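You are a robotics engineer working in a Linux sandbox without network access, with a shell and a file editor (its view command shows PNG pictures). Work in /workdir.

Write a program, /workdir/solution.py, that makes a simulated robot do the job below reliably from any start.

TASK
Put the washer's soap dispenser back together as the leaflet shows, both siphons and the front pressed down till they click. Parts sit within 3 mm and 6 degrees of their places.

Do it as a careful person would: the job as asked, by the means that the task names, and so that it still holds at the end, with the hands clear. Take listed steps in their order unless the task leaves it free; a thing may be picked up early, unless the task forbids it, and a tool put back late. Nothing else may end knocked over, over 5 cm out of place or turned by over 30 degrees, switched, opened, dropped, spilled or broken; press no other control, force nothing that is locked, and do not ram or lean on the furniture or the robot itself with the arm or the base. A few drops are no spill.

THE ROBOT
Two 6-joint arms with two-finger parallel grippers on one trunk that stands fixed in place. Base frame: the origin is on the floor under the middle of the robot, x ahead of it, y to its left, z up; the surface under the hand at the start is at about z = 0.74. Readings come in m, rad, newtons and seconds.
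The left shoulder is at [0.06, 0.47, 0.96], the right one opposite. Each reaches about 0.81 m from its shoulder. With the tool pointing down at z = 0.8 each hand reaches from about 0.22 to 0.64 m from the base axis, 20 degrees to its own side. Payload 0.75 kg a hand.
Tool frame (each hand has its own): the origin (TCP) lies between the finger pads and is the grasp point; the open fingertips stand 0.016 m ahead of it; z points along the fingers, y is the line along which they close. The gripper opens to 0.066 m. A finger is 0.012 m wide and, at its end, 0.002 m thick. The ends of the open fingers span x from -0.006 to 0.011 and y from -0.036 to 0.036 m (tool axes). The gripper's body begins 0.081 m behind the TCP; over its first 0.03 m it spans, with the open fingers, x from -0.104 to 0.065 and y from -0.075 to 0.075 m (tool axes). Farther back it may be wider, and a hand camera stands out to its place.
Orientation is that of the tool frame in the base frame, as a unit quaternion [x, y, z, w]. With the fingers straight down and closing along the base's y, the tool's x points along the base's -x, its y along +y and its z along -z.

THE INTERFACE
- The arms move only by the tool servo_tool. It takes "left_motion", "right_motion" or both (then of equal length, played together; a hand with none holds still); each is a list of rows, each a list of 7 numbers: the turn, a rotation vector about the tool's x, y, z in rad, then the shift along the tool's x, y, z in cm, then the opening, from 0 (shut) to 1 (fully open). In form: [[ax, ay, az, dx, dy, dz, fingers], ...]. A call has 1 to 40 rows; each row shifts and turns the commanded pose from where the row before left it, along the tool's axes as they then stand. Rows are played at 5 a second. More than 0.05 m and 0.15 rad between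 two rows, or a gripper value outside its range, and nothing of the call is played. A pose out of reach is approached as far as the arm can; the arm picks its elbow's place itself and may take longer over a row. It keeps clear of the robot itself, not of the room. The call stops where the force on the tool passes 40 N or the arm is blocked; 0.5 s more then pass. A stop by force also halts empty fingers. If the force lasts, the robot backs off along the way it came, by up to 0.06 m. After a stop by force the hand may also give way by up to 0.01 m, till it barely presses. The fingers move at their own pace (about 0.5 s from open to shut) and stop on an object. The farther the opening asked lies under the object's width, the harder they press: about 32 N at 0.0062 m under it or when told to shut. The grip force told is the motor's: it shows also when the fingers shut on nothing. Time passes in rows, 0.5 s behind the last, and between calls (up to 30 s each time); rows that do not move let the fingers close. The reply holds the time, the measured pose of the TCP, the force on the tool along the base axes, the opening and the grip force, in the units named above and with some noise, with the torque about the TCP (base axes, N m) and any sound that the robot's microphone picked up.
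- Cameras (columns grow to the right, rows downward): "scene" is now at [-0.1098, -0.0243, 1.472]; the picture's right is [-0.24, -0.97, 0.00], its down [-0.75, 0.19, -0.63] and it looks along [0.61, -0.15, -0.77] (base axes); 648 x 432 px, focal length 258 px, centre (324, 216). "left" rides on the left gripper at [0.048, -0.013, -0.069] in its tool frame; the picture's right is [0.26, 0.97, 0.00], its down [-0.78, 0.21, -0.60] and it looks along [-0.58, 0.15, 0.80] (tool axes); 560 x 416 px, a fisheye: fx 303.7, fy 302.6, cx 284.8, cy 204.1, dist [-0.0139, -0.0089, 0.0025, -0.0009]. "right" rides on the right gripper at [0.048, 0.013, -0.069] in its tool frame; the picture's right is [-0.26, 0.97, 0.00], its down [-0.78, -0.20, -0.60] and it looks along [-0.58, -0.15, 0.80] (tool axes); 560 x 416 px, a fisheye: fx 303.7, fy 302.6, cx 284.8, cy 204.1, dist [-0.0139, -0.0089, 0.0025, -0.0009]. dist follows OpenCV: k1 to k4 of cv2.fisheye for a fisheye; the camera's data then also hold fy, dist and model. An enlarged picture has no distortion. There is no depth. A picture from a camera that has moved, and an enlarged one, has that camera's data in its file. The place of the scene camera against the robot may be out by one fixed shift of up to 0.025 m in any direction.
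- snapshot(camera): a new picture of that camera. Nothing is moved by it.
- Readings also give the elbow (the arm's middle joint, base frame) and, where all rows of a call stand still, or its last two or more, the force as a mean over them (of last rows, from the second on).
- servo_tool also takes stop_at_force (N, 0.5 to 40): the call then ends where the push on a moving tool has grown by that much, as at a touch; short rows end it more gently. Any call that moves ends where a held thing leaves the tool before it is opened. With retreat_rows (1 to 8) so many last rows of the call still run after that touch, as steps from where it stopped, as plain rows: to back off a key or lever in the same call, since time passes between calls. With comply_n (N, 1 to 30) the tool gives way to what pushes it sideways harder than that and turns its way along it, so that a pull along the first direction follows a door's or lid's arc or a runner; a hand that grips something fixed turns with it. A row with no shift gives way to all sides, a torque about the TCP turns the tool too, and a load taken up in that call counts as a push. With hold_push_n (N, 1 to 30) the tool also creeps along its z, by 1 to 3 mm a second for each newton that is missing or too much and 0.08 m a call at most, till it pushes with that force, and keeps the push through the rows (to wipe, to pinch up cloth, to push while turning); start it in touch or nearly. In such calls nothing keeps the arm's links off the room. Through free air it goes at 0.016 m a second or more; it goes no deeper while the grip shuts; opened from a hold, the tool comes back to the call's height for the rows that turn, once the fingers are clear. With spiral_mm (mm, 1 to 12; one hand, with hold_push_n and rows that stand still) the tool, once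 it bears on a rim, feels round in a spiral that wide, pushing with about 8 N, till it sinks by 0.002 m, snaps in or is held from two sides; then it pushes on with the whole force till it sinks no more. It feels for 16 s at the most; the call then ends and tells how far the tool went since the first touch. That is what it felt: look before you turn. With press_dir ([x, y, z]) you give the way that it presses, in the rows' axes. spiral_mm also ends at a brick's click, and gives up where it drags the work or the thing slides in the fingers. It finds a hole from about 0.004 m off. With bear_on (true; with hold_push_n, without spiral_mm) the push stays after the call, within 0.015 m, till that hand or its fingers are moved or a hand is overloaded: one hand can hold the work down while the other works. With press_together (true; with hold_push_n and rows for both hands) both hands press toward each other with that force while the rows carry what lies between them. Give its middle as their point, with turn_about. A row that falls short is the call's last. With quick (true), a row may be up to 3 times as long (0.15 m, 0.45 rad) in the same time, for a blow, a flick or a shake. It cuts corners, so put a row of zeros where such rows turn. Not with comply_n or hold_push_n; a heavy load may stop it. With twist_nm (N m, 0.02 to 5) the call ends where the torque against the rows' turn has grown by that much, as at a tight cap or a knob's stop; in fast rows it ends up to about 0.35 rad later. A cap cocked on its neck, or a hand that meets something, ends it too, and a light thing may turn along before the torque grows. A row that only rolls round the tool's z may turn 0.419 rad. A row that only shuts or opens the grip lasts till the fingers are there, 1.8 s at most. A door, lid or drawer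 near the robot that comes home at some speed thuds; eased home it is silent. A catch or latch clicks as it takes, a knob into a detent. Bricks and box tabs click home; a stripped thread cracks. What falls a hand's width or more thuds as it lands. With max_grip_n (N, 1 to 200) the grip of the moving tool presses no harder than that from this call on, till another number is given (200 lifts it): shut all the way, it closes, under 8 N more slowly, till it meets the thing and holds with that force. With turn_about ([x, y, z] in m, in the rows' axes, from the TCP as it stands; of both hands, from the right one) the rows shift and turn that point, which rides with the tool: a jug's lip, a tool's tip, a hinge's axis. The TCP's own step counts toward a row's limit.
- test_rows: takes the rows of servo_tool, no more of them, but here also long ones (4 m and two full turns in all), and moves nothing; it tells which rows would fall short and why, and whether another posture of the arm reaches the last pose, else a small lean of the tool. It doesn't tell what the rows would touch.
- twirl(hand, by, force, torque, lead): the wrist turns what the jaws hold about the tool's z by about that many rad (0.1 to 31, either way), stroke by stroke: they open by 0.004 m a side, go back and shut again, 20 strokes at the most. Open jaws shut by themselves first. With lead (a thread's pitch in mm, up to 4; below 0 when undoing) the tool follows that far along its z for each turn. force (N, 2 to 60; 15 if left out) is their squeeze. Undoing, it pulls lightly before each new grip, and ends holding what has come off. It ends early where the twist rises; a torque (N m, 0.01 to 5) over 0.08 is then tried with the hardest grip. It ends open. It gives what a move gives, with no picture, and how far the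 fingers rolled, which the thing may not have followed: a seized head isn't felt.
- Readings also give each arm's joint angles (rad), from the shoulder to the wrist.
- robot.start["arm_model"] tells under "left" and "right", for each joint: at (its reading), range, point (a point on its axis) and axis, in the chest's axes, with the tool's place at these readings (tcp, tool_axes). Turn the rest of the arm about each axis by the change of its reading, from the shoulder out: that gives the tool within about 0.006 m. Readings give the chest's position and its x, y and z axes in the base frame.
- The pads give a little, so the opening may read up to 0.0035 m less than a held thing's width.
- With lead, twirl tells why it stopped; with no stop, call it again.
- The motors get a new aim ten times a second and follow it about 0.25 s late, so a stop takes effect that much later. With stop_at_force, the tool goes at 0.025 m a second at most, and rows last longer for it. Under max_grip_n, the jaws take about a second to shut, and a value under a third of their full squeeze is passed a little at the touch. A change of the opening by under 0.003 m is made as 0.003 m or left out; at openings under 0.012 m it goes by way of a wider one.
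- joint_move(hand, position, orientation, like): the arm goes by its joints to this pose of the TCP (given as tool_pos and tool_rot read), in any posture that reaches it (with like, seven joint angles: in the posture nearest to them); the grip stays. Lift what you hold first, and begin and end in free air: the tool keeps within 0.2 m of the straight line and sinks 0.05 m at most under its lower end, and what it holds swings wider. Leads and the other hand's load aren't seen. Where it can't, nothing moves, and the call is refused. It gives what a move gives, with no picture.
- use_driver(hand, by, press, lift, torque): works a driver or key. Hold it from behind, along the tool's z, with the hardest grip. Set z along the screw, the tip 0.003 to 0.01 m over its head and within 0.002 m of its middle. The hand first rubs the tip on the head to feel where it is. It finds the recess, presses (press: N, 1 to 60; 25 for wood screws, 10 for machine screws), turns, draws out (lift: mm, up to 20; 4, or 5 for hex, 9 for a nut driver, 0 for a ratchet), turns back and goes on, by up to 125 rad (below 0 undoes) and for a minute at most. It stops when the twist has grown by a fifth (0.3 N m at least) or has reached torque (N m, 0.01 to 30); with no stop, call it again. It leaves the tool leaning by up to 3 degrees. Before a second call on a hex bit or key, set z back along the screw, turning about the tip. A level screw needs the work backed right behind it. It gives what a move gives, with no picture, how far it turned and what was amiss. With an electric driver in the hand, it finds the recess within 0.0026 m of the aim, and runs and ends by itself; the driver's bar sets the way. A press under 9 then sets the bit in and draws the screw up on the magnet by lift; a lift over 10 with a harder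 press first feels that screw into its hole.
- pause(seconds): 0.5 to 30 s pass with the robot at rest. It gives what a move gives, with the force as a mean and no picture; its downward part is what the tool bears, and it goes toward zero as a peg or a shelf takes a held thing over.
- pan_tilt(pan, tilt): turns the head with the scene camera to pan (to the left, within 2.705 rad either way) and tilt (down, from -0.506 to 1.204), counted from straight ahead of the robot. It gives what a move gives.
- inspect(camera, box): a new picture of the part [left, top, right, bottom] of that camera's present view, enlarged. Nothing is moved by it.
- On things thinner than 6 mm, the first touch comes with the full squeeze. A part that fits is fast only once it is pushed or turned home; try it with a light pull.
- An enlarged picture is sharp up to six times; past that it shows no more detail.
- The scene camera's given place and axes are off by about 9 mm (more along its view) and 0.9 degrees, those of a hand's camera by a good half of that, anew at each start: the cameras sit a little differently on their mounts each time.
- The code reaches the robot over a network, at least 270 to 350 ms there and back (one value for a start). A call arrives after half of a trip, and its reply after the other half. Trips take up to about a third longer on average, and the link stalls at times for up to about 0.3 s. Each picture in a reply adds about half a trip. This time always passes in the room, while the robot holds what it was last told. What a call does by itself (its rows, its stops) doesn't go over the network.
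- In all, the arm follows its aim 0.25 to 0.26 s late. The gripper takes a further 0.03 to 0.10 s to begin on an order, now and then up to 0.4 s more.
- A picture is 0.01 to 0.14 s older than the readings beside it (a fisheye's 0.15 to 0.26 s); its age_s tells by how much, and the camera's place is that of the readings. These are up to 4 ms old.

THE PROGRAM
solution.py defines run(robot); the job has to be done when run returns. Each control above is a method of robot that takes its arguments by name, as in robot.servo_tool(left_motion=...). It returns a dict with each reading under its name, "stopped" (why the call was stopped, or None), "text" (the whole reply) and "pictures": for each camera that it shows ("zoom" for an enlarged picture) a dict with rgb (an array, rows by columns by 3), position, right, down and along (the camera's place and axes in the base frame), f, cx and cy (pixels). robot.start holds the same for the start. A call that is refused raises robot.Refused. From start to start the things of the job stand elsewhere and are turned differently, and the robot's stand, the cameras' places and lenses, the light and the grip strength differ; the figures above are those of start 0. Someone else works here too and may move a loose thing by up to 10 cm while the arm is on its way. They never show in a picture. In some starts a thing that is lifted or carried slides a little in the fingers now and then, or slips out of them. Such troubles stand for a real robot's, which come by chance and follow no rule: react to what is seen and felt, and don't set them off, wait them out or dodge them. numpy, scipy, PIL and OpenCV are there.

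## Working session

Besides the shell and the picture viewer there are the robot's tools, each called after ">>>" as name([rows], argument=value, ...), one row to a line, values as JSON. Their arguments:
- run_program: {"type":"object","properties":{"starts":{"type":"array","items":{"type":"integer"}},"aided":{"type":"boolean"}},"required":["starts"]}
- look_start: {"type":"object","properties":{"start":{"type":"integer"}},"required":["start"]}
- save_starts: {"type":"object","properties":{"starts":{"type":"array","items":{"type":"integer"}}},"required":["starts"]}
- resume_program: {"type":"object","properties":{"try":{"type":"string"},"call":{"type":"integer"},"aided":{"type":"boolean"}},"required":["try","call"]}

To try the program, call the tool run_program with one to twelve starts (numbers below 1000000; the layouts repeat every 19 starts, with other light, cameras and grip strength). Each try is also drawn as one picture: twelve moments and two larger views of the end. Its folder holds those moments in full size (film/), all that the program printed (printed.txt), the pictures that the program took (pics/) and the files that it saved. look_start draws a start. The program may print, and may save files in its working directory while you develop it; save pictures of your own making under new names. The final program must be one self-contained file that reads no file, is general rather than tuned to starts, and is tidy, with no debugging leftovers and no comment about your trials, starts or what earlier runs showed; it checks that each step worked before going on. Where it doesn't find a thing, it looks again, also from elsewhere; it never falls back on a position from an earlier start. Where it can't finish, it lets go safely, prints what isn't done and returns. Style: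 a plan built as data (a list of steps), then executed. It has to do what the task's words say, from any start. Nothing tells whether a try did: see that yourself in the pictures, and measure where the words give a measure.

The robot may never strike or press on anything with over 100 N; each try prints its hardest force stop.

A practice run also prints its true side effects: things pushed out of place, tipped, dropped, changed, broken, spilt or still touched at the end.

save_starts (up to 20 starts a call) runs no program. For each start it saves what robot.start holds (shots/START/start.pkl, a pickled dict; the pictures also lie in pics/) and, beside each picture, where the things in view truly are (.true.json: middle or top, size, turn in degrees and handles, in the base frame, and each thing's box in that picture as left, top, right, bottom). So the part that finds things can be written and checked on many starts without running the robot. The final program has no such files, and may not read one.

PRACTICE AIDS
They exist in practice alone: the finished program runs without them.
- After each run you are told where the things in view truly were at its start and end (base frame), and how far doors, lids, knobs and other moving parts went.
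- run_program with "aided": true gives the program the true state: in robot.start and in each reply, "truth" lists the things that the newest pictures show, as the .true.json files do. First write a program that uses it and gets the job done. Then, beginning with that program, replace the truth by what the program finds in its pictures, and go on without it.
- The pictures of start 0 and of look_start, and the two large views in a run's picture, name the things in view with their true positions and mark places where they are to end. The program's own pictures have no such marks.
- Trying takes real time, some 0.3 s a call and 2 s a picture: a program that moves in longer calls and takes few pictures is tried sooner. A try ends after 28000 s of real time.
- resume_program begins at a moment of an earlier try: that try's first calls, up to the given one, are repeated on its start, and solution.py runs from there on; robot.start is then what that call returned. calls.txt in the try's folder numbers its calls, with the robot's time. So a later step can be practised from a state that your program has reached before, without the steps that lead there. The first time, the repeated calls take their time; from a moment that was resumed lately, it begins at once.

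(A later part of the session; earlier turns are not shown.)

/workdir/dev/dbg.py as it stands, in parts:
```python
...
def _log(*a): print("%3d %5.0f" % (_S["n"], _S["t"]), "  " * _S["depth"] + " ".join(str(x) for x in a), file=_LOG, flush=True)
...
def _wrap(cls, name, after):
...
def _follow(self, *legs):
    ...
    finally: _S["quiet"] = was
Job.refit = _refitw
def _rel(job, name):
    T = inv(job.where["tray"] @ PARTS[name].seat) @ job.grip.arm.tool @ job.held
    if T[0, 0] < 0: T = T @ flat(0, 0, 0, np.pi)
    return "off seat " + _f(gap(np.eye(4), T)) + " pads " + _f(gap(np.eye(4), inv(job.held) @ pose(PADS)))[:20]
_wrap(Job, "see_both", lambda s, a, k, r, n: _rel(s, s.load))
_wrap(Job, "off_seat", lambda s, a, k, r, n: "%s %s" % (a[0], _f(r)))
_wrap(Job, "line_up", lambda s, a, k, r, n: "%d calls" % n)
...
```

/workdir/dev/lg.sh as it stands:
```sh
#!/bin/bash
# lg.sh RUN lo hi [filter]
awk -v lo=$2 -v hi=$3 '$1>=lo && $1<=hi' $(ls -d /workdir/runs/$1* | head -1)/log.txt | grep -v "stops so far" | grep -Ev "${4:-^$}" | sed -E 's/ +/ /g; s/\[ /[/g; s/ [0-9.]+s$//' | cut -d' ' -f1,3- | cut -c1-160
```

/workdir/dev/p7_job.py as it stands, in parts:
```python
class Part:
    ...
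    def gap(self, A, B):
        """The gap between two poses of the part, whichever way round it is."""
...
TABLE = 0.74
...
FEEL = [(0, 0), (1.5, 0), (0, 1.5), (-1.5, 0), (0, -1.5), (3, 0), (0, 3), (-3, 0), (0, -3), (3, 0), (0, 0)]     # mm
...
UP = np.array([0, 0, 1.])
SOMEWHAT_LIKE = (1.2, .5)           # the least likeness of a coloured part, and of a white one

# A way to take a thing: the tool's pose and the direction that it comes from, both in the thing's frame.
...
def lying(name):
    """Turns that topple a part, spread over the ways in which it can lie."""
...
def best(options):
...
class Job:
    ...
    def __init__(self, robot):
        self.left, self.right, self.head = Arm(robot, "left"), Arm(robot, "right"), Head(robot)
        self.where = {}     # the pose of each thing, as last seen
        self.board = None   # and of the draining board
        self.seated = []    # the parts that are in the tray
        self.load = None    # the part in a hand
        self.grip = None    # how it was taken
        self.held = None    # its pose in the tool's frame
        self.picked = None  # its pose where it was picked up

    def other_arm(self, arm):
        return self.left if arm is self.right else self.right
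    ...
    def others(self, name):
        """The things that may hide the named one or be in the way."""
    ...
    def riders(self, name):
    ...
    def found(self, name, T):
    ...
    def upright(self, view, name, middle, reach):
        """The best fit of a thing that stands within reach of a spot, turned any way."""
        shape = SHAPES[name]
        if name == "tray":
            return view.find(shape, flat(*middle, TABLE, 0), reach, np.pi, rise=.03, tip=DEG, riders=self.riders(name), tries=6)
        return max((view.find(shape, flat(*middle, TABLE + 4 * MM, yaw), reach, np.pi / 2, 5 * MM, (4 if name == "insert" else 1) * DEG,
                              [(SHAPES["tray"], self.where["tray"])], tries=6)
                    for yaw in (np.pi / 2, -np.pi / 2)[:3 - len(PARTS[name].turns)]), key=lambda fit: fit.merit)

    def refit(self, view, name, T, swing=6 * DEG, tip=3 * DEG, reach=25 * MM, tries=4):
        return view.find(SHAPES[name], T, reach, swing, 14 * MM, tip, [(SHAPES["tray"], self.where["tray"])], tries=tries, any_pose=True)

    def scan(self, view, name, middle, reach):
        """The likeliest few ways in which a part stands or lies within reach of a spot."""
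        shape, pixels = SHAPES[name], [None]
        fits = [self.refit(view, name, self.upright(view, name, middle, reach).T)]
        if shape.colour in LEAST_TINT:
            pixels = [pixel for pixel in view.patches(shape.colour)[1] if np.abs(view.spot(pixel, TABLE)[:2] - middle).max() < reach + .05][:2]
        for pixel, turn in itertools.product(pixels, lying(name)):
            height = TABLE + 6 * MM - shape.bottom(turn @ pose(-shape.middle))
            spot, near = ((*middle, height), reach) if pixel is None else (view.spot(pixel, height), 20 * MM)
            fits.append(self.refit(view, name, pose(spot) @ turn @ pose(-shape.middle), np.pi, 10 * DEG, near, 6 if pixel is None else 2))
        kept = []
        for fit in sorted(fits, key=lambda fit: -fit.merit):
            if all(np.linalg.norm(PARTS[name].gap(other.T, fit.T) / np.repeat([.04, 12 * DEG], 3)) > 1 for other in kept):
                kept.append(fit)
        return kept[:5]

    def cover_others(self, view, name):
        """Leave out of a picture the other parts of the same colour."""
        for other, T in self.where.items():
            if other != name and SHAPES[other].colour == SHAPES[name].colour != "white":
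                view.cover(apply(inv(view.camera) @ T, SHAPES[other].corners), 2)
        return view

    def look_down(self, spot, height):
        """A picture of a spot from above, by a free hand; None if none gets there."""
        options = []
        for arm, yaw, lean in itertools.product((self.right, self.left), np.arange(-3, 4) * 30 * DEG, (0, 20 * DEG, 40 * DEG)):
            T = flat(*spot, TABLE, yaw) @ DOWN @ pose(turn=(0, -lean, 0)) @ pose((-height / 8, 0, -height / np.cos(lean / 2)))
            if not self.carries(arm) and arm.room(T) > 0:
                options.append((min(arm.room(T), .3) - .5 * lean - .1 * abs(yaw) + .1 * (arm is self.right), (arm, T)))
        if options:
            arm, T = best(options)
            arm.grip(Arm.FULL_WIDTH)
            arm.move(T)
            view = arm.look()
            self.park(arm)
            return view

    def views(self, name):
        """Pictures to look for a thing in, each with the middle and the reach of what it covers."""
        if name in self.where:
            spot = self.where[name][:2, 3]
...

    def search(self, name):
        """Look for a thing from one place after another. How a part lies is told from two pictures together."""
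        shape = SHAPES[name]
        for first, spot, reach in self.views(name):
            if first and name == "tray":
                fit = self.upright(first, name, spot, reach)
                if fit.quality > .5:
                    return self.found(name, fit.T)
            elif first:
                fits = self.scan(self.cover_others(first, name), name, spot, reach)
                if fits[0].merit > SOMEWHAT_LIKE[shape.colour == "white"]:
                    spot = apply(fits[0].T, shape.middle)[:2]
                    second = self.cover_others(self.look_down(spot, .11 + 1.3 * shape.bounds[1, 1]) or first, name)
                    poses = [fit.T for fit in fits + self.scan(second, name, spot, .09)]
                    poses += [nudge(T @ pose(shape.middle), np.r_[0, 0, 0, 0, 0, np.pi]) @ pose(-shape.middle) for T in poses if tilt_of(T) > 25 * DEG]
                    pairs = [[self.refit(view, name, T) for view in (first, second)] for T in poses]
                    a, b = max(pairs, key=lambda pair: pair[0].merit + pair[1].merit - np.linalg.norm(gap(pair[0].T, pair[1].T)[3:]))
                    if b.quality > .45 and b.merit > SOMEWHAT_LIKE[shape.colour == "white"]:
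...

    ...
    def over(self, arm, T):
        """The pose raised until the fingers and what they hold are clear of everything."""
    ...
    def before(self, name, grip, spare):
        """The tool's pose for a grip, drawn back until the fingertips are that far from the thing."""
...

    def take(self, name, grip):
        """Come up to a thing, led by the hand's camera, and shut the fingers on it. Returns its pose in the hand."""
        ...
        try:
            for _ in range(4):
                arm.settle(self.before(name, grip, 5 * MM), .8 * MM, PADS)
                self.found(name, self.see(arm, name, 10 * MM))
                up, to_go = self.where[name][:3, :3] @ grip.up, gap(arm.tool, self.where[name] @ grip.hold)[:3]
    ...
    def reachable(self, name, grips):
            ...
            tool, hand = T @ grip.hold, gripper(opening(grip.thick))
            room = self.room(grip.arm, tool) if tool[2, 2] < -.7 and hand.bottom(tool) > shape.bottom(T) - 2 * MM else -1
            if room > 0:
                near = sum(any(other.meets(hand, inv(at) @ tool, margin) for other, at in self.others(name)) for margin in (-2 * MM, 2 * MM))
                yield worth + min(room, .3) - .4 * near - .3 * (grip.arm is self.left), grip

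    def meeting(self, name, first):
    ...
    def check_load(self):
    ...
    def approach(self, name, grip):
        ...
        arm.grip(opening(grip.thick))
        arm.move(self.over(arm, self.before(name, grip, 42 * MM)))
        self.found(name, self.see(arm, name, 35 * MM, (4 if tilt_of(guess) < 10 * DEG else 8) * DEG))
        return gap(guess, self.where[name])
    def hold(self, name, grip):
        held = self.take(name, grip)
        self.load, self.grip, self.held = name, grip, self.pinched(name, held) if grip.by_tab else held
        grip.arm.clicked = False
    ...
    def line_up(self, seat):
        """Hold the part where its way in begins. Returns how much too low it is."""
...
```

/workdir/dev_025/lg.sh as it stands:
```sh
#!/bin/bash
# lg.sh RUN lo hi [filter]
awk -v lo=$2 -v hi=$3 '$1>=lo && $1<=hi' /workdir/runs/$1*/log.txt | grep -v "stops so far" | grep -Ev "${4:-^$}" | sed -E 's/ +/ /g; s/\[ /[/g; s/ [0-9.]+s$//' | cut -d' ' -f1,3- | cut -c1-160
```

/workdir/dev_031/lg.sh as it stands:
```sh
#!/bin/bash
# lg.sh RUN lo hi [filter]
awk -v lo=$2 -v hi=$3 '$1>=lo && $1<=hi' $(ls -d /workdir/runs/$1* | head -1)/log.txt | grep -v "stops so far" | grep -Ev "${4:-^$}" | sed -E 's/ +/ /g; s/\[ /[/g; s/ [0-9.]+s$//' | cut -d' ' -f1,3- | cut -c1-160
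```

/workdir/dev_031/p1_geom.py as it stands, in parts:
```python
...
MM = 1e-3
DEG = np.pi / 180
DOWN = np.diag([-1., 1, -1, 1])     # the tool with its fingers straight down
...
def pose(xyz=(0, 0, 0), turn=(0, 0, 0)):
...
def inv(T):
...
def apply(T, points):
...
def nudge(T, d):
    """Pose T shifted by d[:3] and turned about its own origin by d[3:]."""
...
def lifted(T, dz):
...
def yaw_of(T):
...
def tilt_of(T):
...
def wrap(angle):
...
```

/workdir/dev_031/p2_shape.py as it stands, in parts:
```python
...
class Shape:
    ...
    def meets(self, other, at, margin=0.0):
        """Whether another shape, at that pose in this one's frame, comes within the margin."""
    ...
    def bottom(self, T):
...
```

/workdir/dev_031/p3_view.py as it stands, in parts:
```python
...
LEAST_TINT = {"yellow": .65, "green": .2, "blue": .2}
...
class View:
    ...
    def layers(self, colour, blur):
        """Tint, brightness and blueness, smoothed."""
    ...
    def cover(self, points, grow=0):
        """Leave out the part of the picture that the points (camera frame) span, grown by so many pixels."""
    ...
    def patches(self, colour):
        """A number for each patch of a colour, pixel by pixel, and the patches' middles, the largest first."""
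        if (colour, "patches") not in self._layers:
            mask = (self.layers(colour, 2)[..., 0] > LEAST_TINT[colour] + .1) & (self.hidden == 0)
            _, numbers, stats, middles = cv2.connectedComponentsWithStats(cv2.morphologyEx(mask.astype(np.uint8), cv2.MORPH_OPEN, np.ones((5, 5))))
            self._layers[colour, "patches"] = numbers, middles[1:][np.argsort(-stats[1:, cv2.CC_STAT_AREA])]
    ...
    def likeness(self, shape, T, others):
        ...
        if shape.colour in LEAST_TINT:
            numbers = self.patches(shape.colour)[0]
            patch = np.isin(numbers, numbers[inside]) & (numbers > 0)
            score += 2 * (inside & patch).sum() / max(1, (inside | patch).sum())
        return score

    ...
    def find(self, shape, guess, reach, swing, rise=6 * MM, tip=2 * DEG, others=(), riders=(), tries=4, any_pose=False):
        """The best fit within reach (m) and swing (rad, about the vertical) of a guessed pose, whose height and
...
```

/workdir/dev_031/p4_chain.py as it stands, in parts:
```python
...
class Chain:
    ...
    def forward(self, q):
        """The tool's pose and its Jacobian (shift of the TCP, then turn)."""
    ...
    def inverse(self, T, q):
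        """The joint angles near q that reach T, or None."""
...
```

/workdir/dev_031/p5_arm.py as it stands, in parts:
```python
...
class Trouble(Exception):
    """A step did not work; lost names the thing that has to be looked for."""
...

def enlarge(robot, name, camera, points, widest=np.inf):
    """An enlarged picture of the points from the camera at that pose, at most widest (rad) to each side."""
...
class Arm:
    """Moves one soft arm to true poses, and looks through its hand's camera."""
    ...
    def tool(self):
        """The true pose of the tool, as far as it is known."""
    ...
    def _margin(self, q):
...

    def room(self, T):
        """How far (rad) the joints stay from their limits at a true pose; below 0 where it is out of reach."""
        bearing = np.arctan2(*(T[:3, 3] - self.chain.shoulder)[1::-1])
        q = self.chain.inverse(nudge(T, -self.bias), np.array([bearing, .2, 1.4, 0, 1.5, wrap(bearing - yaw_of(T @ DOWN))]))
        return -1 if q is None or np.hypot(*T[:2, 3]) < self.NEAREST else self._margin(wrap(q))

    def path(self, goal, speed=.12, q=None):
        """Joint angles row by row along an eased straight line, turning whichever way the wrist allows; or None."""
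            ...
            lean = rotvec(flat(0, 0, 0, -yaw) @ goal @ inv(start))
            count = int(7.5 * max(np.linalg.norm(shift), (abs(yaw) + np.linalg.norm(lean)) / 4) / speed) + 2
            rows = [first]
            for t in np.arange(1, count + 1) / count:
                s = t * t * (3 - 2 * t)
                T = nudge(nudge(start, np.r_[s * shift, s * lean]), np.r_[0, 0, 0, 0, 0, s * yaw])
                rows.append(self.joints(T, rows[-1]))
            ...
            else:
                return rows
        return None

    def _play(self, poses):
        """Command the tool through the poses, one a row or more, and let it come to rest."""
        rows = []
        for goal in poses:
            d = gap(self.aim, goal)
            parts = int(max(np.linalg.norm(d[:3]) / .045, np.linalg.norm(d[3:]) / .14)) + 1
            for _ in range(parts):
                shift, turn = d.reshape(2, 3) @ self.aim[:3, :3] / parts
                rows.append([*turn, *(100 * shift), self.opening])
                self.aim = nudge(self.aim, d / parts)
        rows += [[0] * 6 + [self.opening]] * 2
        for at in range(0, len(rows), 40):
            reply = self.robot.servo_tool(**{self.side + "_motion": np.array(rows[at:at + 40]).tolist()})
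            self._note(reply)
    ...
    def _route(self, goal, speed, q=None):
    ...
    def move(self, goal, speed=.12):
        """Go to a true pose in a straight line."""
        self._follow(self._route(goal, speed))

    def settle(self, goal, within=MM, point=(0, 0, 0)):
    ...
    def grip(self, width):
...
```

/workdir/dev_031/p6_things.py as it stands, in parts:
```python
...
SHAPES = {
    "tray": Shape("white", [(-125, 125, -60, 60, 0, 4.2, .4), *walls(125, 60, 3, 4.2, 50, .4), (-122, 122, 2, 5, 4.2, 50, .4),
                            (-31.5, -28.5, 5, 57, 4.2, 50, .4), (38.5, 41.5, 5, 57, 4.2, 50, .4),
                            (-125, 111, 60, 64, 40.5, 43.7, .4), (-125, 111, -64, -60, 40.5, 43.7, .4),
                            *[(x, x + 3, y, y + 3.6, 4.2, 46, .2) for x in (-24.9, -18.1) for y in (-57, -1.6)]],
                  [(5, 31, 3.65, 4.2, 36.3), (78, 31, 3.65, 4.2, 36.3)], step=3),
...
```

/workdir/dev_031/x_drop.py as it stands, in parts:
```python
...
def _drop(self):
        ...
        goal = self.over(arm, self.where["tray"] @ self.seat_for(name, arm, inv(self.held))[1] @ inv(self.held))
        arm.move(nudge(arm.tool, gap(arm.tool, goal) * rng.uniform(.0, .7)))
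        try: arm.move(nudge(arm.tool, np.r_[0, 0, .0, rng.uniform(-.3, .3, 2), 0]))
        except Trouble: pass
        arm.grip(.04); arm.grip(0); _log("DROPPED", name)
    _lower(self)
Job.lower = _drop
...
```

View /tmp/a.jpg

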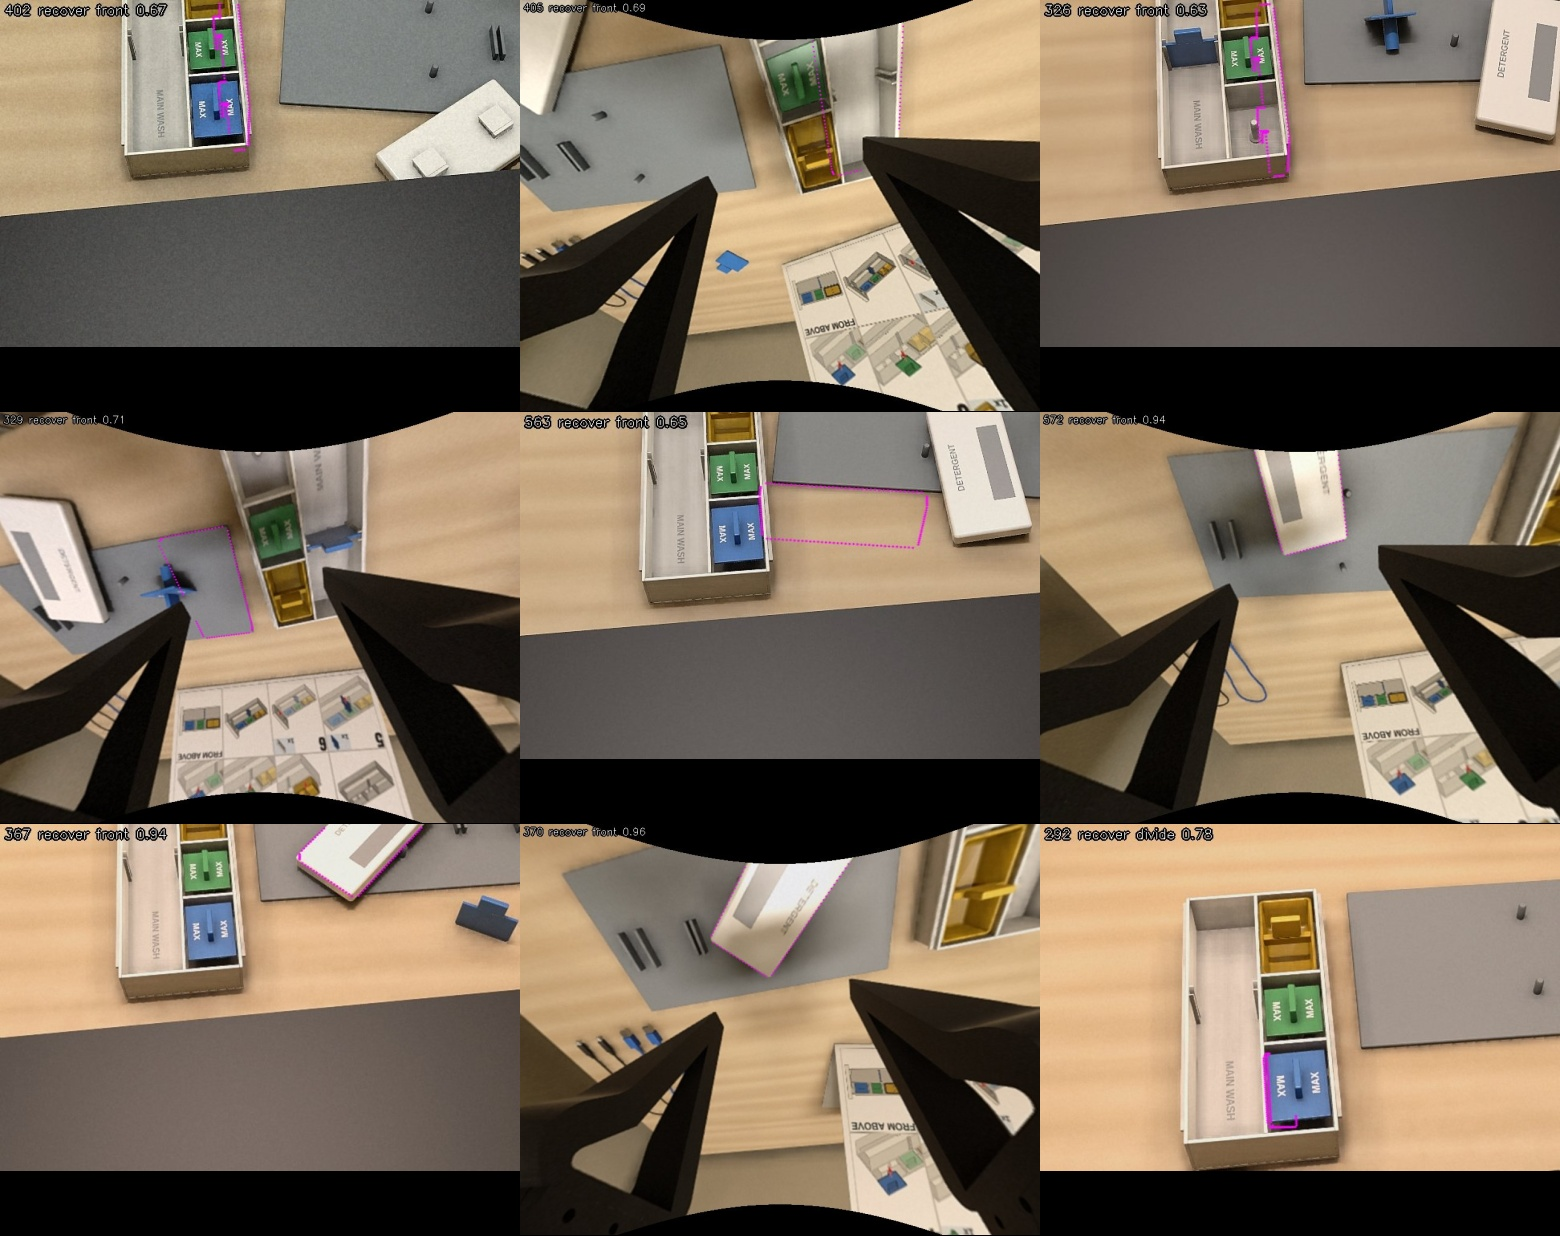

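```bash
cd /workdir; dev/lg.sh 032_start5 214 262 "grip|find tray" | cut -c1-140; echo ...; dev/lg.sh 032_start5 319 361 "grip|find tray|_bear|settle|fit"| cut -c1-140;  python3 dev/sh.py 032_start5 214-280 4 400
```

```text
214 TRUTH softener siphon [397. -128. 768.] -92.0 55
214 == put_in softener siphon
214 choose right tab True thick 6.0 hold [-2.3 0. 56.9] tool (398.5 -108.0 784.1) yaw 85.5 tilt 19.8
216 move (401.8 -62.2 861.9) yaw 85.5 tilt 19.8 bend 0.50 miss [4.7 0.6 -1.2] mm [-0.2 -0.8 -0.5] deg
217 find softener siphon q0.87 m9.6 (395.0 -155.9 748.0) yaw 86.0 tilt 54.7 d [-0.4 -2.8 -1.4] mm [0.2 0.4 0.4] deg
222 settle x4 bend 0.95 miss [0.5 0.3 0.3] mm [0. 0.1 0.1] deg
223 find softener siphon q0.85 m9.2 (394.0 -156.0 749.4) yaw 85.0 tilt 54.8 d [-1. -0.1 1.4] mm [-0.2 -0.6 -0.7] deg
225 settle x2 bend 0.97 miss [-0.4 0.3 1.1] mm [0.2 -0.1 -0.2] deg
226 find softener siphon q0.84 m10.0 (393.7 -155.8 749.4) yaw 85.0 tilt 54.8 d [-0.2 0.2 -0. ] mm [0.1 0.2 -0.1] deg
227 shift [-1.3 -16.4 -11.6] short [2.1 -2.5 0.6] F [6.7 10.3 -3.6]
228 find softener siphon q0.76 m8.0 (394.0 -156.1 749.3) yaw 84.7 tilt 54.8 d [0.3 -0.3 -0. ] mm [0. -0.2 -0.1] deg
230 move (395.8 -109.9 888.5) yaw 85.6 tilt 19.7 bend 1.00 miss [-0.8 0.4 -1.6] mm [0.2 0.1 0.3] deg
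232 move (293.1 -40.8 906.1) yaw -0.7 tilt 35.1 bend 1.63 miss [0.1 -2.4 -0.4] mm [0.1 -0.3 0.3] deg
233 fit softener siphon q0.75 first 0.75 d [-1.2 0.2 0.2] mm [-0.4 -0.8 -0.1] deg
233 level bias [-0.7 -2. 0. ]
233 see_both off seat [1.1 45.6 108.7] mm [-0.3 0.8 1.2] deg pads [0.4 0. 48.2] mm 
234 move (296.3 2.4 905.6) yaw -1.7 tilt 34.4 bend 1.39 miss [-0.1 -2.7 -0.3] mm [-0.1 -0.3 0.5] deg
236 settle x2 bend 1.42 miss [0.1 1.1 0.5] mm [-0.1 -0. -0.1] deg
237 fit softener siphon q0.78 first 0.78 d [0.9 -0.7 0.5] mm [0.8 1.1 0.1] deg
237 see_both off seat [-2.2 -0.2 42.3] mm [0.6 -1.3 -0.4] deg pads [-0.2 0.2 49.1] mm 
242 settle x5 bend 1.46 miss [-0.3 -0.5 0.5] mm [-0.1 0.3 0.2] deg
243 fit softener siphon q0.77 first 0.77 d [-0. 0. -0.] mm [-0. -0.1 0.1] deg
243 see_both off seat [1.1 -0.1 32.5] mm [0.1 -0.5 0.4] deg pads [-0.1 0.3 49.1] mm 
245 settle x2 bend 1.46 miss [0.3 0. -0.4] mm [0.2 -0.1 -0.2] deg
246 fit softener siphon q0.77 first 0.77 d [0. -0. 0.] mm [0. 0. -0.1] deg
246 see_both off seat [-0. 0. 31.8] mm [0. -0.1 -0.1] deg pads [-0.1 0.2 49.1] mm 
246 line_up 12 calls
247 shift [0.1 -0. -9.8] short [-0.4 -1.5 -6. ] F [-1.4 -2.1 9.1]
248 shift [-1.5 0.1 -0. ] short [-2. -1.5 -5.8] F [-0.5 0.7 8.4]
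249 shift [1.4 -1.6 0. ] short [-0.5 -3. -6. ] F [1.1 3.4 -0.4]
250 shift [1.6 1.4 0. ] short [0.5 -3.1 -5.9] F [-4. -9. 6.2]
251 shift [-1.4 1.6 -0. ] short [-1.1 -2.2 -6.1] F [-0.8 -7.9 7.4]
252 shift [-3. -1.4 -0. ] short [-2.9 -2.2 -6.2] F [3.3 9. 0.1]
253 shift [2.9 -3.1 0. ] short [0.9 -4.1 -6.1] F [1.1 5. -0.2]
254 shift [3.1 2.9 0. ] short [2.3 -4.2 -6.1] F [-3.9 -8.7 6.4]
255 shift [-2.9 3.1 -0. ] short [-1. -2.2 -5.9] F [-1.4 -6.4 5.9]
256 shift [-3.1 -2.9 -0. ] short [-2.7 -2.1 -5.9] F [2.4 9.7 -0.9]
257 shift [3. -0.1 0. ] short [0. -3.7 -5.9] F [-3. -7.9 5.5]
258 shift [0. 0. 19.2] short [1.5 -2.1 0.2] F [0.4 2.8 -4.3]
259 fit softener siphon q0.79 first 0.79 d [0.2 -0.1 -0.3] mm [0. 0.4 -0. ] deg
259 see_both off seat [1.6 -1.8 41.3] mm [-0.3 -0.5 0. ] deg pads [-0.1 0.3 48.9] mm 
260 settle x1 bend 1.45 miss [-0.3 -0.7 -0.6] mm [-0.1 -0. -0.3] deg
261 fit softener siphon q0.79 first 0.79 d [0. 0. 0.] mm [0. 0. -0.] deg
261 see_both off seat [0.6 0.9 43.7] mm [0.2 -0.1 -0.2] deg pads [-0.2 0.2 49. ] mm 
262 settle x1 bend 1.46 miss [-0.2 0.1 0.2] mm [0.1 -0.1 0.3] deg
...
319 see_both off seat [2.7 2.3 40.6] mm [0.4 -0.3 1. ] deg pads [-0.2 0.3 48.7] mm 
319 !! TROUBLE the softener siphon does not go into its seat
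319 == recover
321 move (293.3 5.1 906.1) yaw -1.0 tilt 36.7 bend 1.38 miss [-0.7 0.5 -1.6] mm [0.1 0.2 0.2] deg
322 move (420.0 -380.0 1020.0) yaw 0.0 tilt 0.0 bend 1.63 miss [-0.5 5.1 -0.9] mm [1.7 0.3 0.9] deg
322 == put_in softener siphon
323 move (295.4 -44.0 906.0) yaw -2.1 tilt 37.0 bend 1.62 miss [0.8 0.4 -0.4] mm [0.2 0. 0.1] deg
324 level bias [-0.9 -2. 0. ]
324 see_both off seat [-0.6 49.8 109.9] mm [-0.2 1.1 0.4] deg pads [0.4 -0. 47.9] mm 
325 move (298.4 6.1 905.2) yaw -2.3 tilt 35.8 bend 1.34 miss [-0.2 0.3 0.1] mm [-0.1 0.1 -0.1] deg
327 see_both off seat [-3.8 0.7 39.9] mm [0.7 -1.3 -0.4] deg pads [-0.1 0.2 48.7] mm 
330 see_both off seat [0. -0.7 32.3] mm [-0.1 -0.2 -0. ] deg pads [-0.2 0.2 48.7] mm 
330 line_up 5 calls
331 shift [0.1 -0. -10.3] short [-0.7 -1.9 -6.3] F [-1.1 -2. 8.3]
332 shift [-1.5 0.1 -0. ] short [-2.1 -1.9 -6.3] F [-1. -2.2 9.2]
333 shift [1.4 -1.6 0. ] short [-0.6 -3.5 -6.6] F [1.4 7.3 -0.8]
334 shift [1.6 1.4 0. ] short [0.7 -2.7 -6.2] F [-2.9 -8.6 5.5]
335 shift [-1.4 1.6 -0. ] short [-1. -2.2 -6.3] F [-1.9 -8.3 5.7]
336 shift [-3.1 -1.4 -0. ] short [-3. -2.3 -6.3] F [3.9 8.4 -0.8]
337 shift [2.9 -3.1 0. ] short [0.3 -4.8 -6.5] F [2.4 9.5 -1.1]
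338 shift [3.1 2.9 0. ] short [2.6 -4.7 -6.3] F [-3.5 -8. 6.3]
339 shift [-2.9 3.1 -0. ] short [-0.7 -2.4 -6.3] F [-1.5 -8.5 6.2]
340 shift [-3.1 -2.9 -0. ] short [-2.6 -2.8 -6.3] F [3.3 10.2 -1.5]
341 shift [3. -0.1 0. ] short [-0. -4. -6.4] F [-3.1 -10.3 5.4]
342 shift [0. 0. 19.9] short [1. -2.7 -1.5] F [1.1 4.9 -4.3]
343 see_both off seat [1.4 -2.9 43.6] mm [-0.6 -0.3 0.1] deg pads [-0.1 0.3 48.6] mm 
345 see_both off seat [3.8 -0.1 44.4] mm [-0.3 0.4 -0.2] deg pads [-0.1 0.2 48.6] mm 
347 see_both off seat [-0.1 0.9 31.3] mm [0. 0.1 -0.2] deg pads [-0.1 0.3 48.6] mm 
349 see_both off seat [0.1 0.8 32.7] mm [0.2 0. 0. ] deg pads [-0.1 0.3 48.6] mm 
349 line_up 6 calls
350 shift [-0. -0.1 -10.7] short [0.2 0.3 -0.1] F [-0.8 -1.3 2.9]
351 shift [-0. -0.1 -11. ] short [0.1 -0.2 -1. ] F [0. 1.8 2.4]
352 shift [-0. -0.1 -11. ] short [-0.3 -0.2 -1. ] F [-1. -5.4 5.2]
359 > heard: snap
361 press clicked True after 9
```

View /tmp/a.jpg

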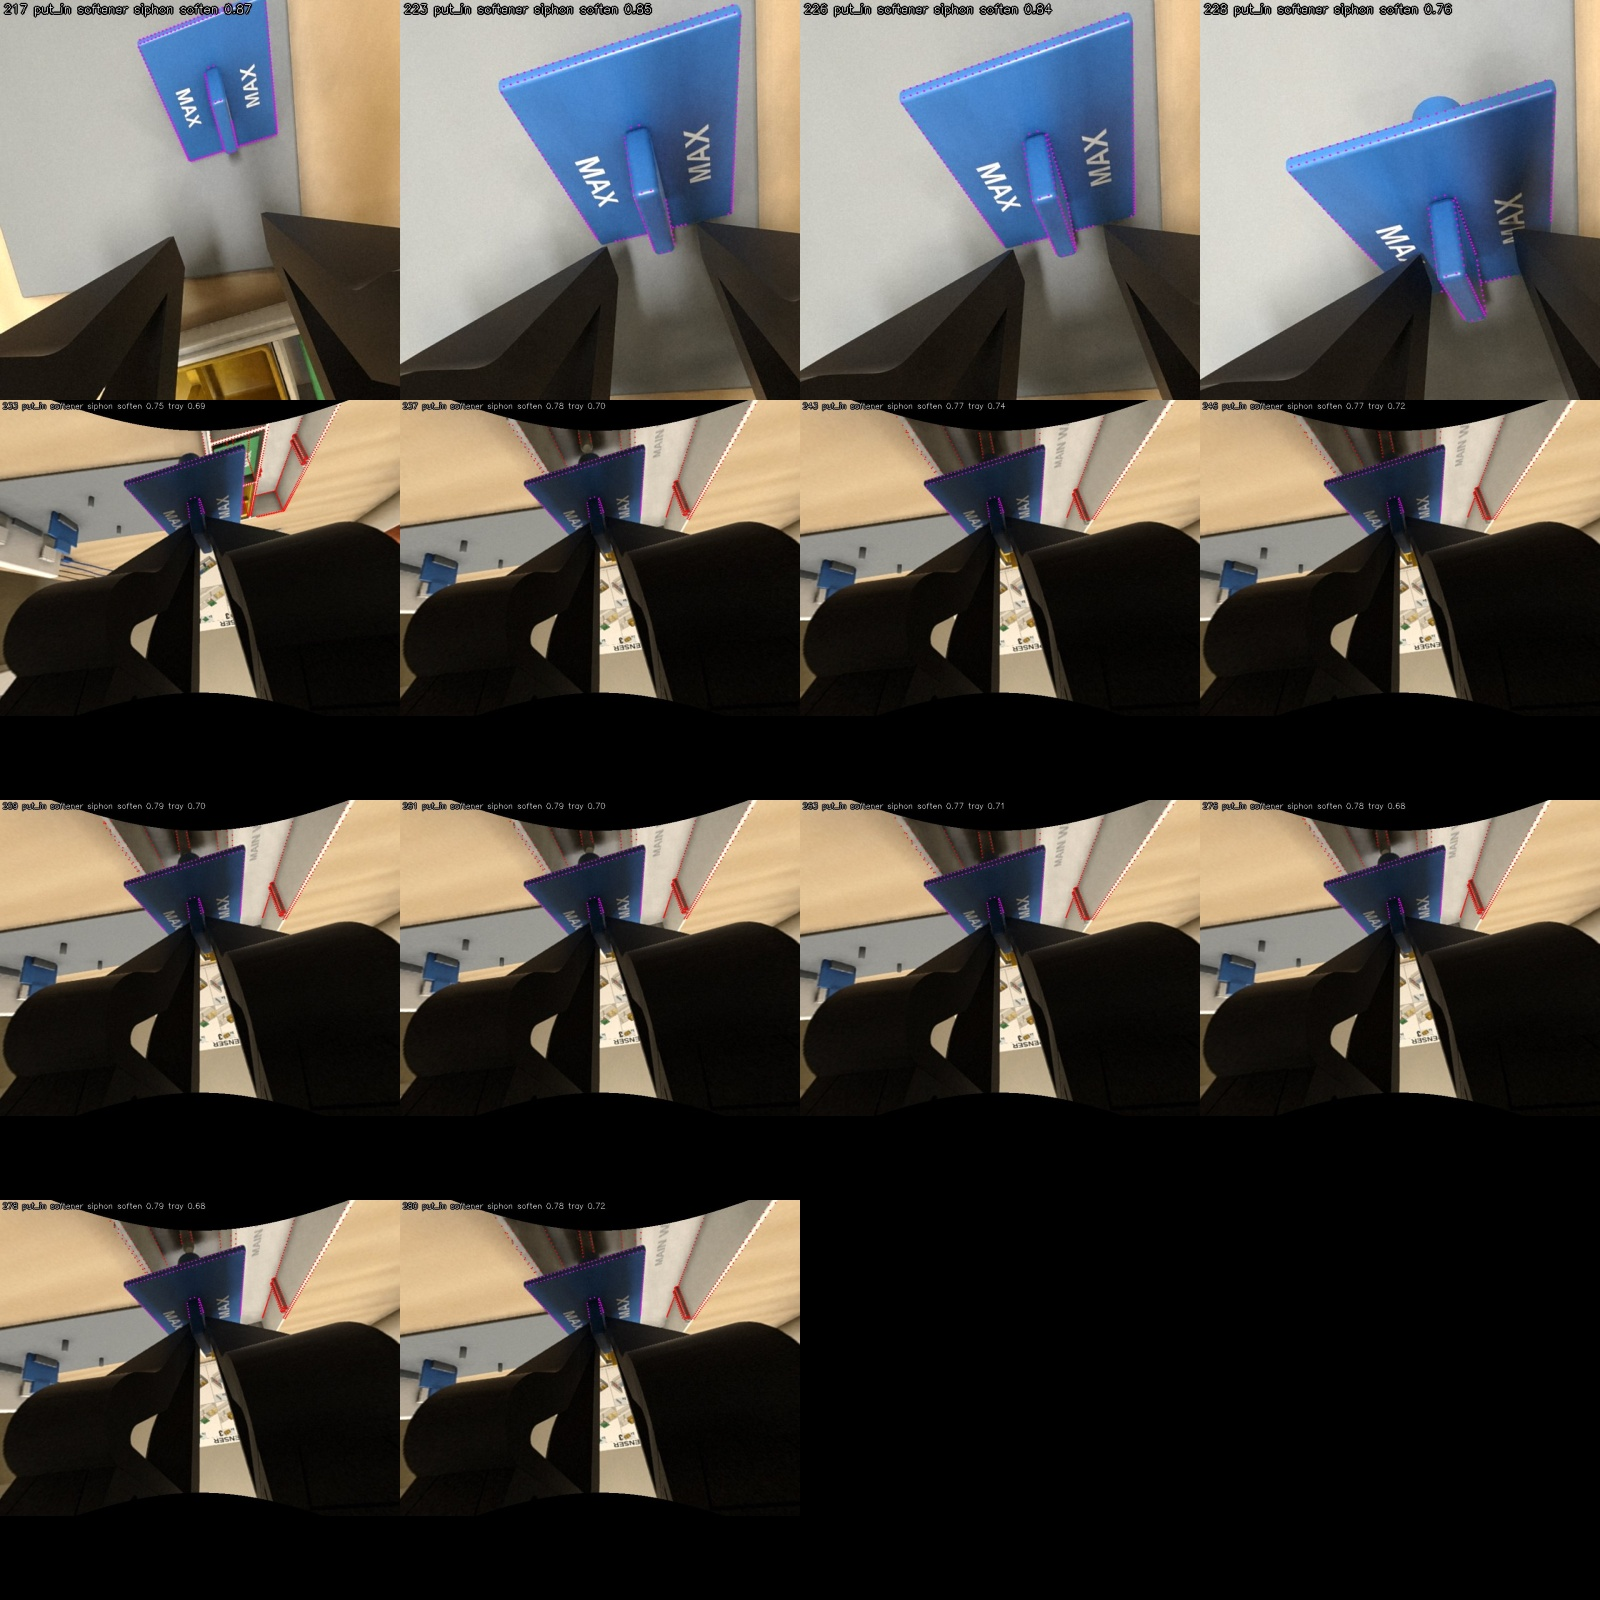

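```bash
cd /workdir; for s in 2 3 5 7; do awk '/ scan /{ if (!($1 in seen)) {seen[$1]=1; c=0}; c++; if (c==1||c==4) {for(i=1;i<=NF;i++) if ($i ~ /^q[0-9]/) printf "%s%s %s ", (c==1? $1" "$4" ":""), $i, $(i+1)} } /TRUTH/{printf "|\n"}' runs/032_start$s/log.txt | cut -c1-230 | awk '!(/front|divider/ && n[$2]++>3)'; echo; done
```

```text
56 insert q0.72 m3.16 60 insert q0.71 m2.56 |
125 bleach q0.87 m3.52 129 bleach q0.76 m3.13 |
227 softener q0.90 m3.57 231 softener q0.82 m3.21 |
244 softener q0.90 m3.57 248 softener q0.82 m3.21 |
345 divider q0.90 m2.00 349 divider q0.00 m-0.15 350 divider q0.83 m3.18 354 divider q0.81 m3.24 |
356 divider q0.78 m3.16 360 divider q0.81 m3.23 |
362 divider q0.79 m3.17 366 divider q0.81 m3.24 |
368 divider q0.80 m3.18 372 divider q0.81 m3.22 |
402 front q0.67 m0.98 406 front q0.69 m0.75 |
408 front q0.69 m0.97 412 front q0.62 m0.67 |
414 front q0.75 m0.95 418 front q0.83 m0.98 |
420 front q0.67 m0.93 424 front q0.56 m0.71 |

63 insert q0.75 m3.43 67 insert q0.72 m2.84 |
118 bleach q0.81 m3.28 122 bleach q0.72 m2.99 |
211 softener q0.80 m2.56 215 softener q0.73 m2.90 |
244 divider q0.88 m3.27 248 divider q0.67 m2.51 |
326 front q0.63 m0.94 330 front q0.71 m0.97 |
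332 front q0.73 m0.99 336 front q0.69 m0.94 |
338 front q0.71 m0.87 342 front q0.75 m0.82 |
357 front q0.70 m0.99 361 front q0.71 m0.82 |

53 insert q0.88 m2.95 57 insert q0.79 m2.84 |
71 insert q0.86 m2.94 75 insert q0.76 m2.71 |
151 bleach q0.78 m3.17 155 bleach q0.76 m3.03 |
209 softener q0.80 m3.38 213 softener q0.77 m3.04 |
385 divider q0.82 m2.50 389 divider q0.80 m1.88 |
399 divider q0.92 m2.56 403 divider q0.68 m1.47 |
412 divider q0.00 m1.81 416 divider q0.76 m1.89 417 divider q0.77 m1.73 421 divider q0.58 m1.54 422 divider q0.00 m1.54 426 divider q0.77 m1.72 427 divider q0.31 m1.51 431 divider q0.25 m1.31 435 divider q0.00 m-0.43 439 divider q
469 divider q0.52 m2.07 473 divider q0.52 m1.49 474 divider q0.77 m1.69 478 divider q0.64 m1.61 479 divider q0.00 m1.55 483 divider q0.83 m1.43 484 divider q0.28 m1.41 488 divider q0.11 m1.10 492 divider q0.00 m-0.28 496 divider q
563 front q0.65 m0.78 567 front q0.67 m0.82 |
569 front q0.93 m1.29 573 front q0.94 m1.16 |
575 front q0.93 m1.32 579 front q0.94 m1.15 |
581 front q0.93 m1.32 585 front q0.94 m1.15 |

57 insert q0.64 m3.10 61 insert q0.61 m2.75 |
132 bleach q0.78 m3.19 136 bleach q0.72 m2.21 |
200 softener q0.00 m-0.19 201 softener q0.87 m2.86 205 softener q0.79 m3.19 |
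292 divider q0.78 m1.71 296 divider q0.90 m2.46 |
304 divider q0.76 m1.49 308 divider q0.73 m2.20 |
314 divider q0.74 m1.53 318 divider q0.88 m2.30 |
340 front q0.84 m1.50 344 front q0.79 m1.13 |
367 front q0.94 m1.26 371 front q0.96 m1.18 |
373 front q0.83 m1.17 377 front q0.96 m1.18 |
379 front q0.83 m1.18 383 front q0.96 m1.19 |
```

```bash
cd /workdir/dev; python3 - <<'E'
def sub(f,*pairs):
    s=open(f).read()
    for old,new in pairs:
        assert s.count(old)==1,(f,s.count(old),old)
        s=s.replace(old,new)
    open(f,'w').write(s)
sub('p3_view.py',
("""            mask = (self.layers(colour, 2)[..., 0] > LEAST_TINT[colour] + .1) & (self.hidden == 0)
""","""            strength, free = self.layers(colour, 2)[..., 0], self.hidden == 0
            least = np.percentile(strength[free], 70) + .15 if colour == "white" else LEAST_TINT[colour]
            mask = (strength > least + .1) & free
"""),
("""        how well a coloured thing fills its patch.\"\"\"""","""        how well the thing fills a patch of its colour.\"\"\""""),
("""        if shape.colour in LEAST_TINT:
            numbers = self.patches(shape.colour)[0]
            patch = np.isin(numbers, numbers[inside]) & (numbers > 0)
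            score += 2 * (inside & patch).sum() / max(1, (inside | patch).sum())
        return score
""","""        numbers = self.patches(shape.colour)[0]
        patch = np.isin(numbers, numbers[inside]) & (numbers > 0)
        return score + 2 * (inside & patch).sum() / max(1, (inside | patch).sum())
"""))
sub('p5_arm.py',
("""    def room(self, T):
        \"\"\"How far (rad) the joints stay from their limits at a true pose; below 0 where it is out of reach.\"\"\"
        bearing = np.arctan2(*(T[:3, 3] - self.chain.shoulder)[1::-1])
        q = self.chain.inverse(nudge(T, -self.bias), np.array([bearing, .2, 1.4, 0, 1.5, wrap(bearing - yaw_of(T @ DOWN))]))
        return -1 if q is None or np.hypot(*T[:2, 3]) < self.NEAREST else self._margin(wrap(q))
""","""    def posture(self, T):
        \"\"\"The usual joint angles for a true pose, or None.\"\"\"
        bearing = np.arctan2(*(T[:3, 3] - self.chain.shoulder)[1::-1])
        q = self.chain.inverse(nudge(T, -self.bias), np.array([bearing, .2, 1.4, 0, 1.5, wrap(bearing - yaw_of(T @ DOWN))]))
        return None if q is None or np.hypot(*T[:2, 3]) < self.NEAREST else wrap(q)

    def room(self, T):
        \"\"\"How far (rad) the joints stay from their limits at a true pose; below 0 where it is out of reach.\"\"\"
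        q = self.posture(T)
        return -1 if q is None else self._margin(q)
"""),
("""            count = int(7.5 * max(np.linalg.norm(shift), (abs(yaw) + np.linalg.norm(lean)) / 4) / speed) + 2
            rows = [first]
            for t in np.arange(1, count + 1) / count:
                s = t * t * (3 - 2 * t)
""","""            rows = [first]
            for s in eased(np.linalg.norm(shift), abs(yaw) + np.linalg.norm(lean), speed):
"""),
("""                return rows
        return None
""","""                return rows
        return None

    def sweep(self, goal, speed):
        \"\"\"Joint angles row by row, all joints turning evenly, but with the tool never below the straight line; or None.\"\"\"
        if self.room(goal) < 0:
            return None
        rows, turn, shift = [self.q], self.posture(goal) - self.q, gap(self.tool, goal)[:3]
        for s in eased(np.linalg.norm(shift), np.linalg.norm(turn), speed):
            T = self.chain.forward(self.q + s * turn)[0]
            q = self.chain.inverse(lifted(T, max(0, self.read[2, 3] + s * shift[2] - T[2, 3])), self.q + s * turn)
            if q is None:
                return None
            rows.append(q)
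        return rows
"""),
("""        \"\"\"Go to a true pose in a straight line.\"\"\"
        self._follow(self._route(goal, speed))
""","""        \"\"\"Go to a true pose, in a straight line if the joints allow.\"\"\"
        self._follow(self.path(goal, speed) or self.sweep(goal, speed) or self._route(goal, speed))
"""),
("""def enlarge(robot""","""def eased(length, turn, speed):
    \"\"\"How much of a move (m, rad) is done after each row, for a soft start and stop.\"\"\"
    t = np.linspace(0, 1, int(7.5 * max(length, turn / 4) / speed) + 3)[1:]
    return t * t * (3 - 2 * t)


def enlarge(robot"""))
sub('p7_job.py',
("""SOMEWHAT_LIKE = (1.2, .5)           # the least likeness of a coloured part, and of a white one
""","""SOMEWHAT_LIKE, VERY_LIKE = 1.5, 2.3  # likenesses that are worth a closer look, and that end a search
"""),
("""        shape, pixels = SHAPES[name], [None]
        fits = [self.refit(view, name, self.upright(view, name, middle, reach).T)]
        if shape.colour in LEAST_TINT:
            pixels = [pixel for pixel in view.patches(shape.colour)[1] if np.abs(view.spot(pixel, TABLE)[:2] - middle).max() < reach + .05][:2]
        for pixel, turn in itertools.product(pixels, lying(name)):
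            height = TABLE + 6 * MM - shape.bottom(turn @ pose(-shape.middle))
            spot, near = ((*middle, height), reach) if pixel is None else (view.spot(pixel, height), 20 * MM)
            fits.append(self.refit(view, name, pose(spot) @ turn @ pose(-shape.middle), np.pi, 10 * DEG, near, 6 if pixel is None else 2))
""","""        shape = SHAPES[name]
        fits = [self.refit(view, name, self.upright(view, name, middle, reach).T)]
        pixels = [pixel for pixel in view.patches(shape.colour)[1] if np.abs(view.spot(pixel, TABLE)[:2] - middle).max() < reach + .05]
        for pixel, turn in itertools.product(pixels[:2], lying(name)):
            spot = view.spot(pixel, TABLE + 6 * MM - shape.bottom(turn @ pose(-shape.middle)))
            near, tries = (50 * MM, 6) if name == "front" else (20 * MM, 2)
            fits.append(self.refit(view, name, pose(spot) @ turn @ pose(-shape.middle), np.pi, 10 * DEG, near, tries))
"""),
("""        \"\"\"Leave out of a picture the other parts of the same colour.\"\"\"
        for other, T in self.where.items():
            if other != name and SHAPES[other].colour == SHAPES[name].colour != "white":
                view.cover(apply(inv(view.camera) @ T, SHAPES[other].corners), 2)
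        return view
""","""        \"\"\"Leave out of a picture the other things of the same colour.\"\"\"
        for other, T in self.where.items():
            if other != name and SHAPES[other].colour == SHAPES[name].colour:
                fit = view.find(SHAPES[other], T, 30 * MM, 6 * DEG, 12 * MM, 3 * DEG, self.others(other), self.riders(other))
                view.cover(apply(inv(view.camera) @ (fit.T if fit.quality > .45 else T), SHAPES[other].corners), 4)
        return view
"""),
("""        shape = SHAPES[name]
        for first, spot, reach in self.views(name):
            if first and name == "tray":
                fit = self.upright(first, name, spot, reach)
                if fit.quality > .5:
                    return self.found(name, fit.T)
            elif first:
                fits = self.scan(self.cover_others(first, name), name, spot, reach)
                if fits[0].merit > SOMEWHAT_LIKE[shape.colour == "white"]:
                    spot = apply(fits[0].T, shape.middle)[:2]
                    second = self.cover_others(self.look_down(spot, .11 + 1.3 * shape.bounds[1, 1]) or first, name)
                    poses = [fit.T for fit in fits + self.scan(second, name, spot, .09)]
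                    poses += [nudge(T @ pose(shape.middle), np.r_[0, 0, 0, 0, 0, np.pi]) @ pose(-shape.middle) for T in poses if tilt_of(T) > 25 * DEG]
                    pairs = [[self.refit(view, name, T) for view in (first, second)] for T in poses]
                    a, b = max(pairs, key=lambda pair: pair[0].merit + pair[1].merit - np.linalg.norm(gap(pair[0].T, pair[1].T)[3:]))
                    if b.quality > .45 and b.merit > SOMEWHAT_LIKE[shape.colour == "white"]:
                        return self.found(name, b.T)
        raise Trouble("the %s is not in sight" % name, name)
""","""        options = []
        for view, spot, reach in self.views(name):
            if view and name == "tray":
                fit = self.upright(view, name, spot, reach)
                if fit.quality > .5:
                    return self.found(name, fit.T)
            elif view:
                fits = self.scan(self.cover_others(view, name), name, spot, reach)
                if fits[0].merit > SOMEWHAT_LIKE:
                    options += self.second_look(view, name, fits)
                if any(likeness > VERY_LIKE for likeness, _ in options):
                    break
        if not options:
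            raise Trouble("the %s is not in sight" % name, name)
        self.found(name, best(options))
"""),
("""    def search(self, name):
        \"\"\"Look for a thing from one place after another. How a part lies is told from two pictures together.\"\"\"
""","""    def second_look(self, first, name, fits):
        \"\"\"Tell from two pictures together how a part lies. Returns the poses that may be right, each with its likeness.\"\"\"
        shape, options = SHAPES[name], []
        spot = apply(fits[0].T, shape.middle)[:2]
        second = self.cover_others(self.look_down(spot, .11 + 1.3 * shape.bounds[1, 1]) or first, name)
        poses = [fit.T for fit in fits + self.scan(second, name, spot, .09)]
        poses += [nudge(T @ pose(shape.middle), np.r_[0, 0, 0, 0, 0, np.pi]) @ pose(-shape.middle) for T in poses if tilt_of(T) > 25 * DEG]
        for T in poses:
            a, b = (self.refit(view, name, T) for view in (first, second))
            likeness = (a.merit + b.merit - np.linalg.norm(gap(a.T, b.T)[3:])) / 2 + .15 * (tilt_of(b.T) < 10 * DEG)
            if b.quality > .45 and likeness > SOMEWHAT_LIKE:
                options.append((likeness, b.T))
        return options

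    def search(self, name):
        \"\"\"Look for a thing from one place after another.\"\"\"
"""),
("""            room = self.room(grip.arm, tool) if tool[2, 2] < -.7 and hand.bottom(tool) > shape.bottom(T) - 2 * MM else -1
            if room > 0:
                near = sum(any(other.meets(hand, inv(at) @ tool, margin) for other, at in self.others(name)) for margin in (-2 * MM, 2 * MM))
                yield worth + min(room, .3) - .4 * near - .3 * (grip.arm is self.left), grip
""","""            if tool[2, 2] < -.7 and hand.bottom(tool) > shape.bottom(T) - 2 * MM:
                room = min(self.room(grip.arm, tool), grip.arm.room(self.vantage(name, grip)))
                if room > 0:
                    near = sum(any(other.meets(hand, inv(at) @ tool, margin) for other, at in self.others(name)) for margin in (-2 * MM, 2 * MM))
                    failed = sum(np.linalg.norm(gap(tool, other) / np.repeat([20 * MM, 15 * DEG], 3)) < 1 for other in self.failed)
                    yield worth + min(room, .3) - .4 * near - .2 * failed - .3 * (grip.arm is self.left), grip
"""),
("""marked down where the hand comes near other things.\"\"\"""","""marked down near other things and where they have failed.\"\"\""""),
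("""    def take(self, name, grip):""","""    def vantage(self, name, grip):
        \"\"\"The tool's pose for a first look at a part, on the way to a grip.\"\"\"
        return self.over(grip.arm, self.before(name, grip, 42 * MM))

    def take(self, name, grip):"""),
("""        arm.move(self.over(arm, self.before(name, grip, 42 * MM)))
""","""        arm.move(self.vantage(name, grip))
"""),
("""        held = self.take(name, grip)
        self.load,""","""        self.failed.append(self.where[name] @ grip.hold)
        held = self.take(name, grip)
        self.failed.pop()
        self.load,"""),
("""        self.picked = None  # its pose where it was picked up
""","""        self.picked = None  # its pose where it was picked up
        self.failed = []    # the tool's poses at which taking a part has not worked
"""),
("""        for _ in range(4):
            too_low, top = self.line_up(seat), arm.tool[2, 3]
""","""        for x, y in np.array(FEEL[:5]) * MM:
            too_low, top = self.line_up(pose((x, y, 0)) @ seat), arm.tool[2, 3]
"""),
)
sub('x_drop.py',("""_log("DROPPED", name)
""","""_log("DROPPED", name); self.check_load()
"""),("rng.uniform(.0, .7)","rng.uniform(.0, 1.1)"))
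sub('dbg.py',("""Job.refit = _refitw
""","""Job.refit = _refitw
_wrap(Job, "second_look", lambda s, a, k, r, n: " ".join("%.2f t%.0f" % (l, tilt_of(T) / DEG) for l, T in sorted(r, key=lambda o: -o[0])[:8]))
_sweep = Arm.sweep
def _sweepw(self, *a):
    r = _sweep(self, *a); _log("sweep", r and (len(r), self.q, r[-1])); return r
Arm.sweep = _sweepw
"""))
E
grep -n "arm.move(.*, \.0[0-9]*)\|arm.move(.*, \.1)" p7_job.py; python3 mk.py +drop
```

```text
264:            arm.move(goal, .06)
362:            arm.move(lifted(T @ hold, 8 * MM), .1)
364:        arm.move(lifted(T @ hold, -MM), .03)
```

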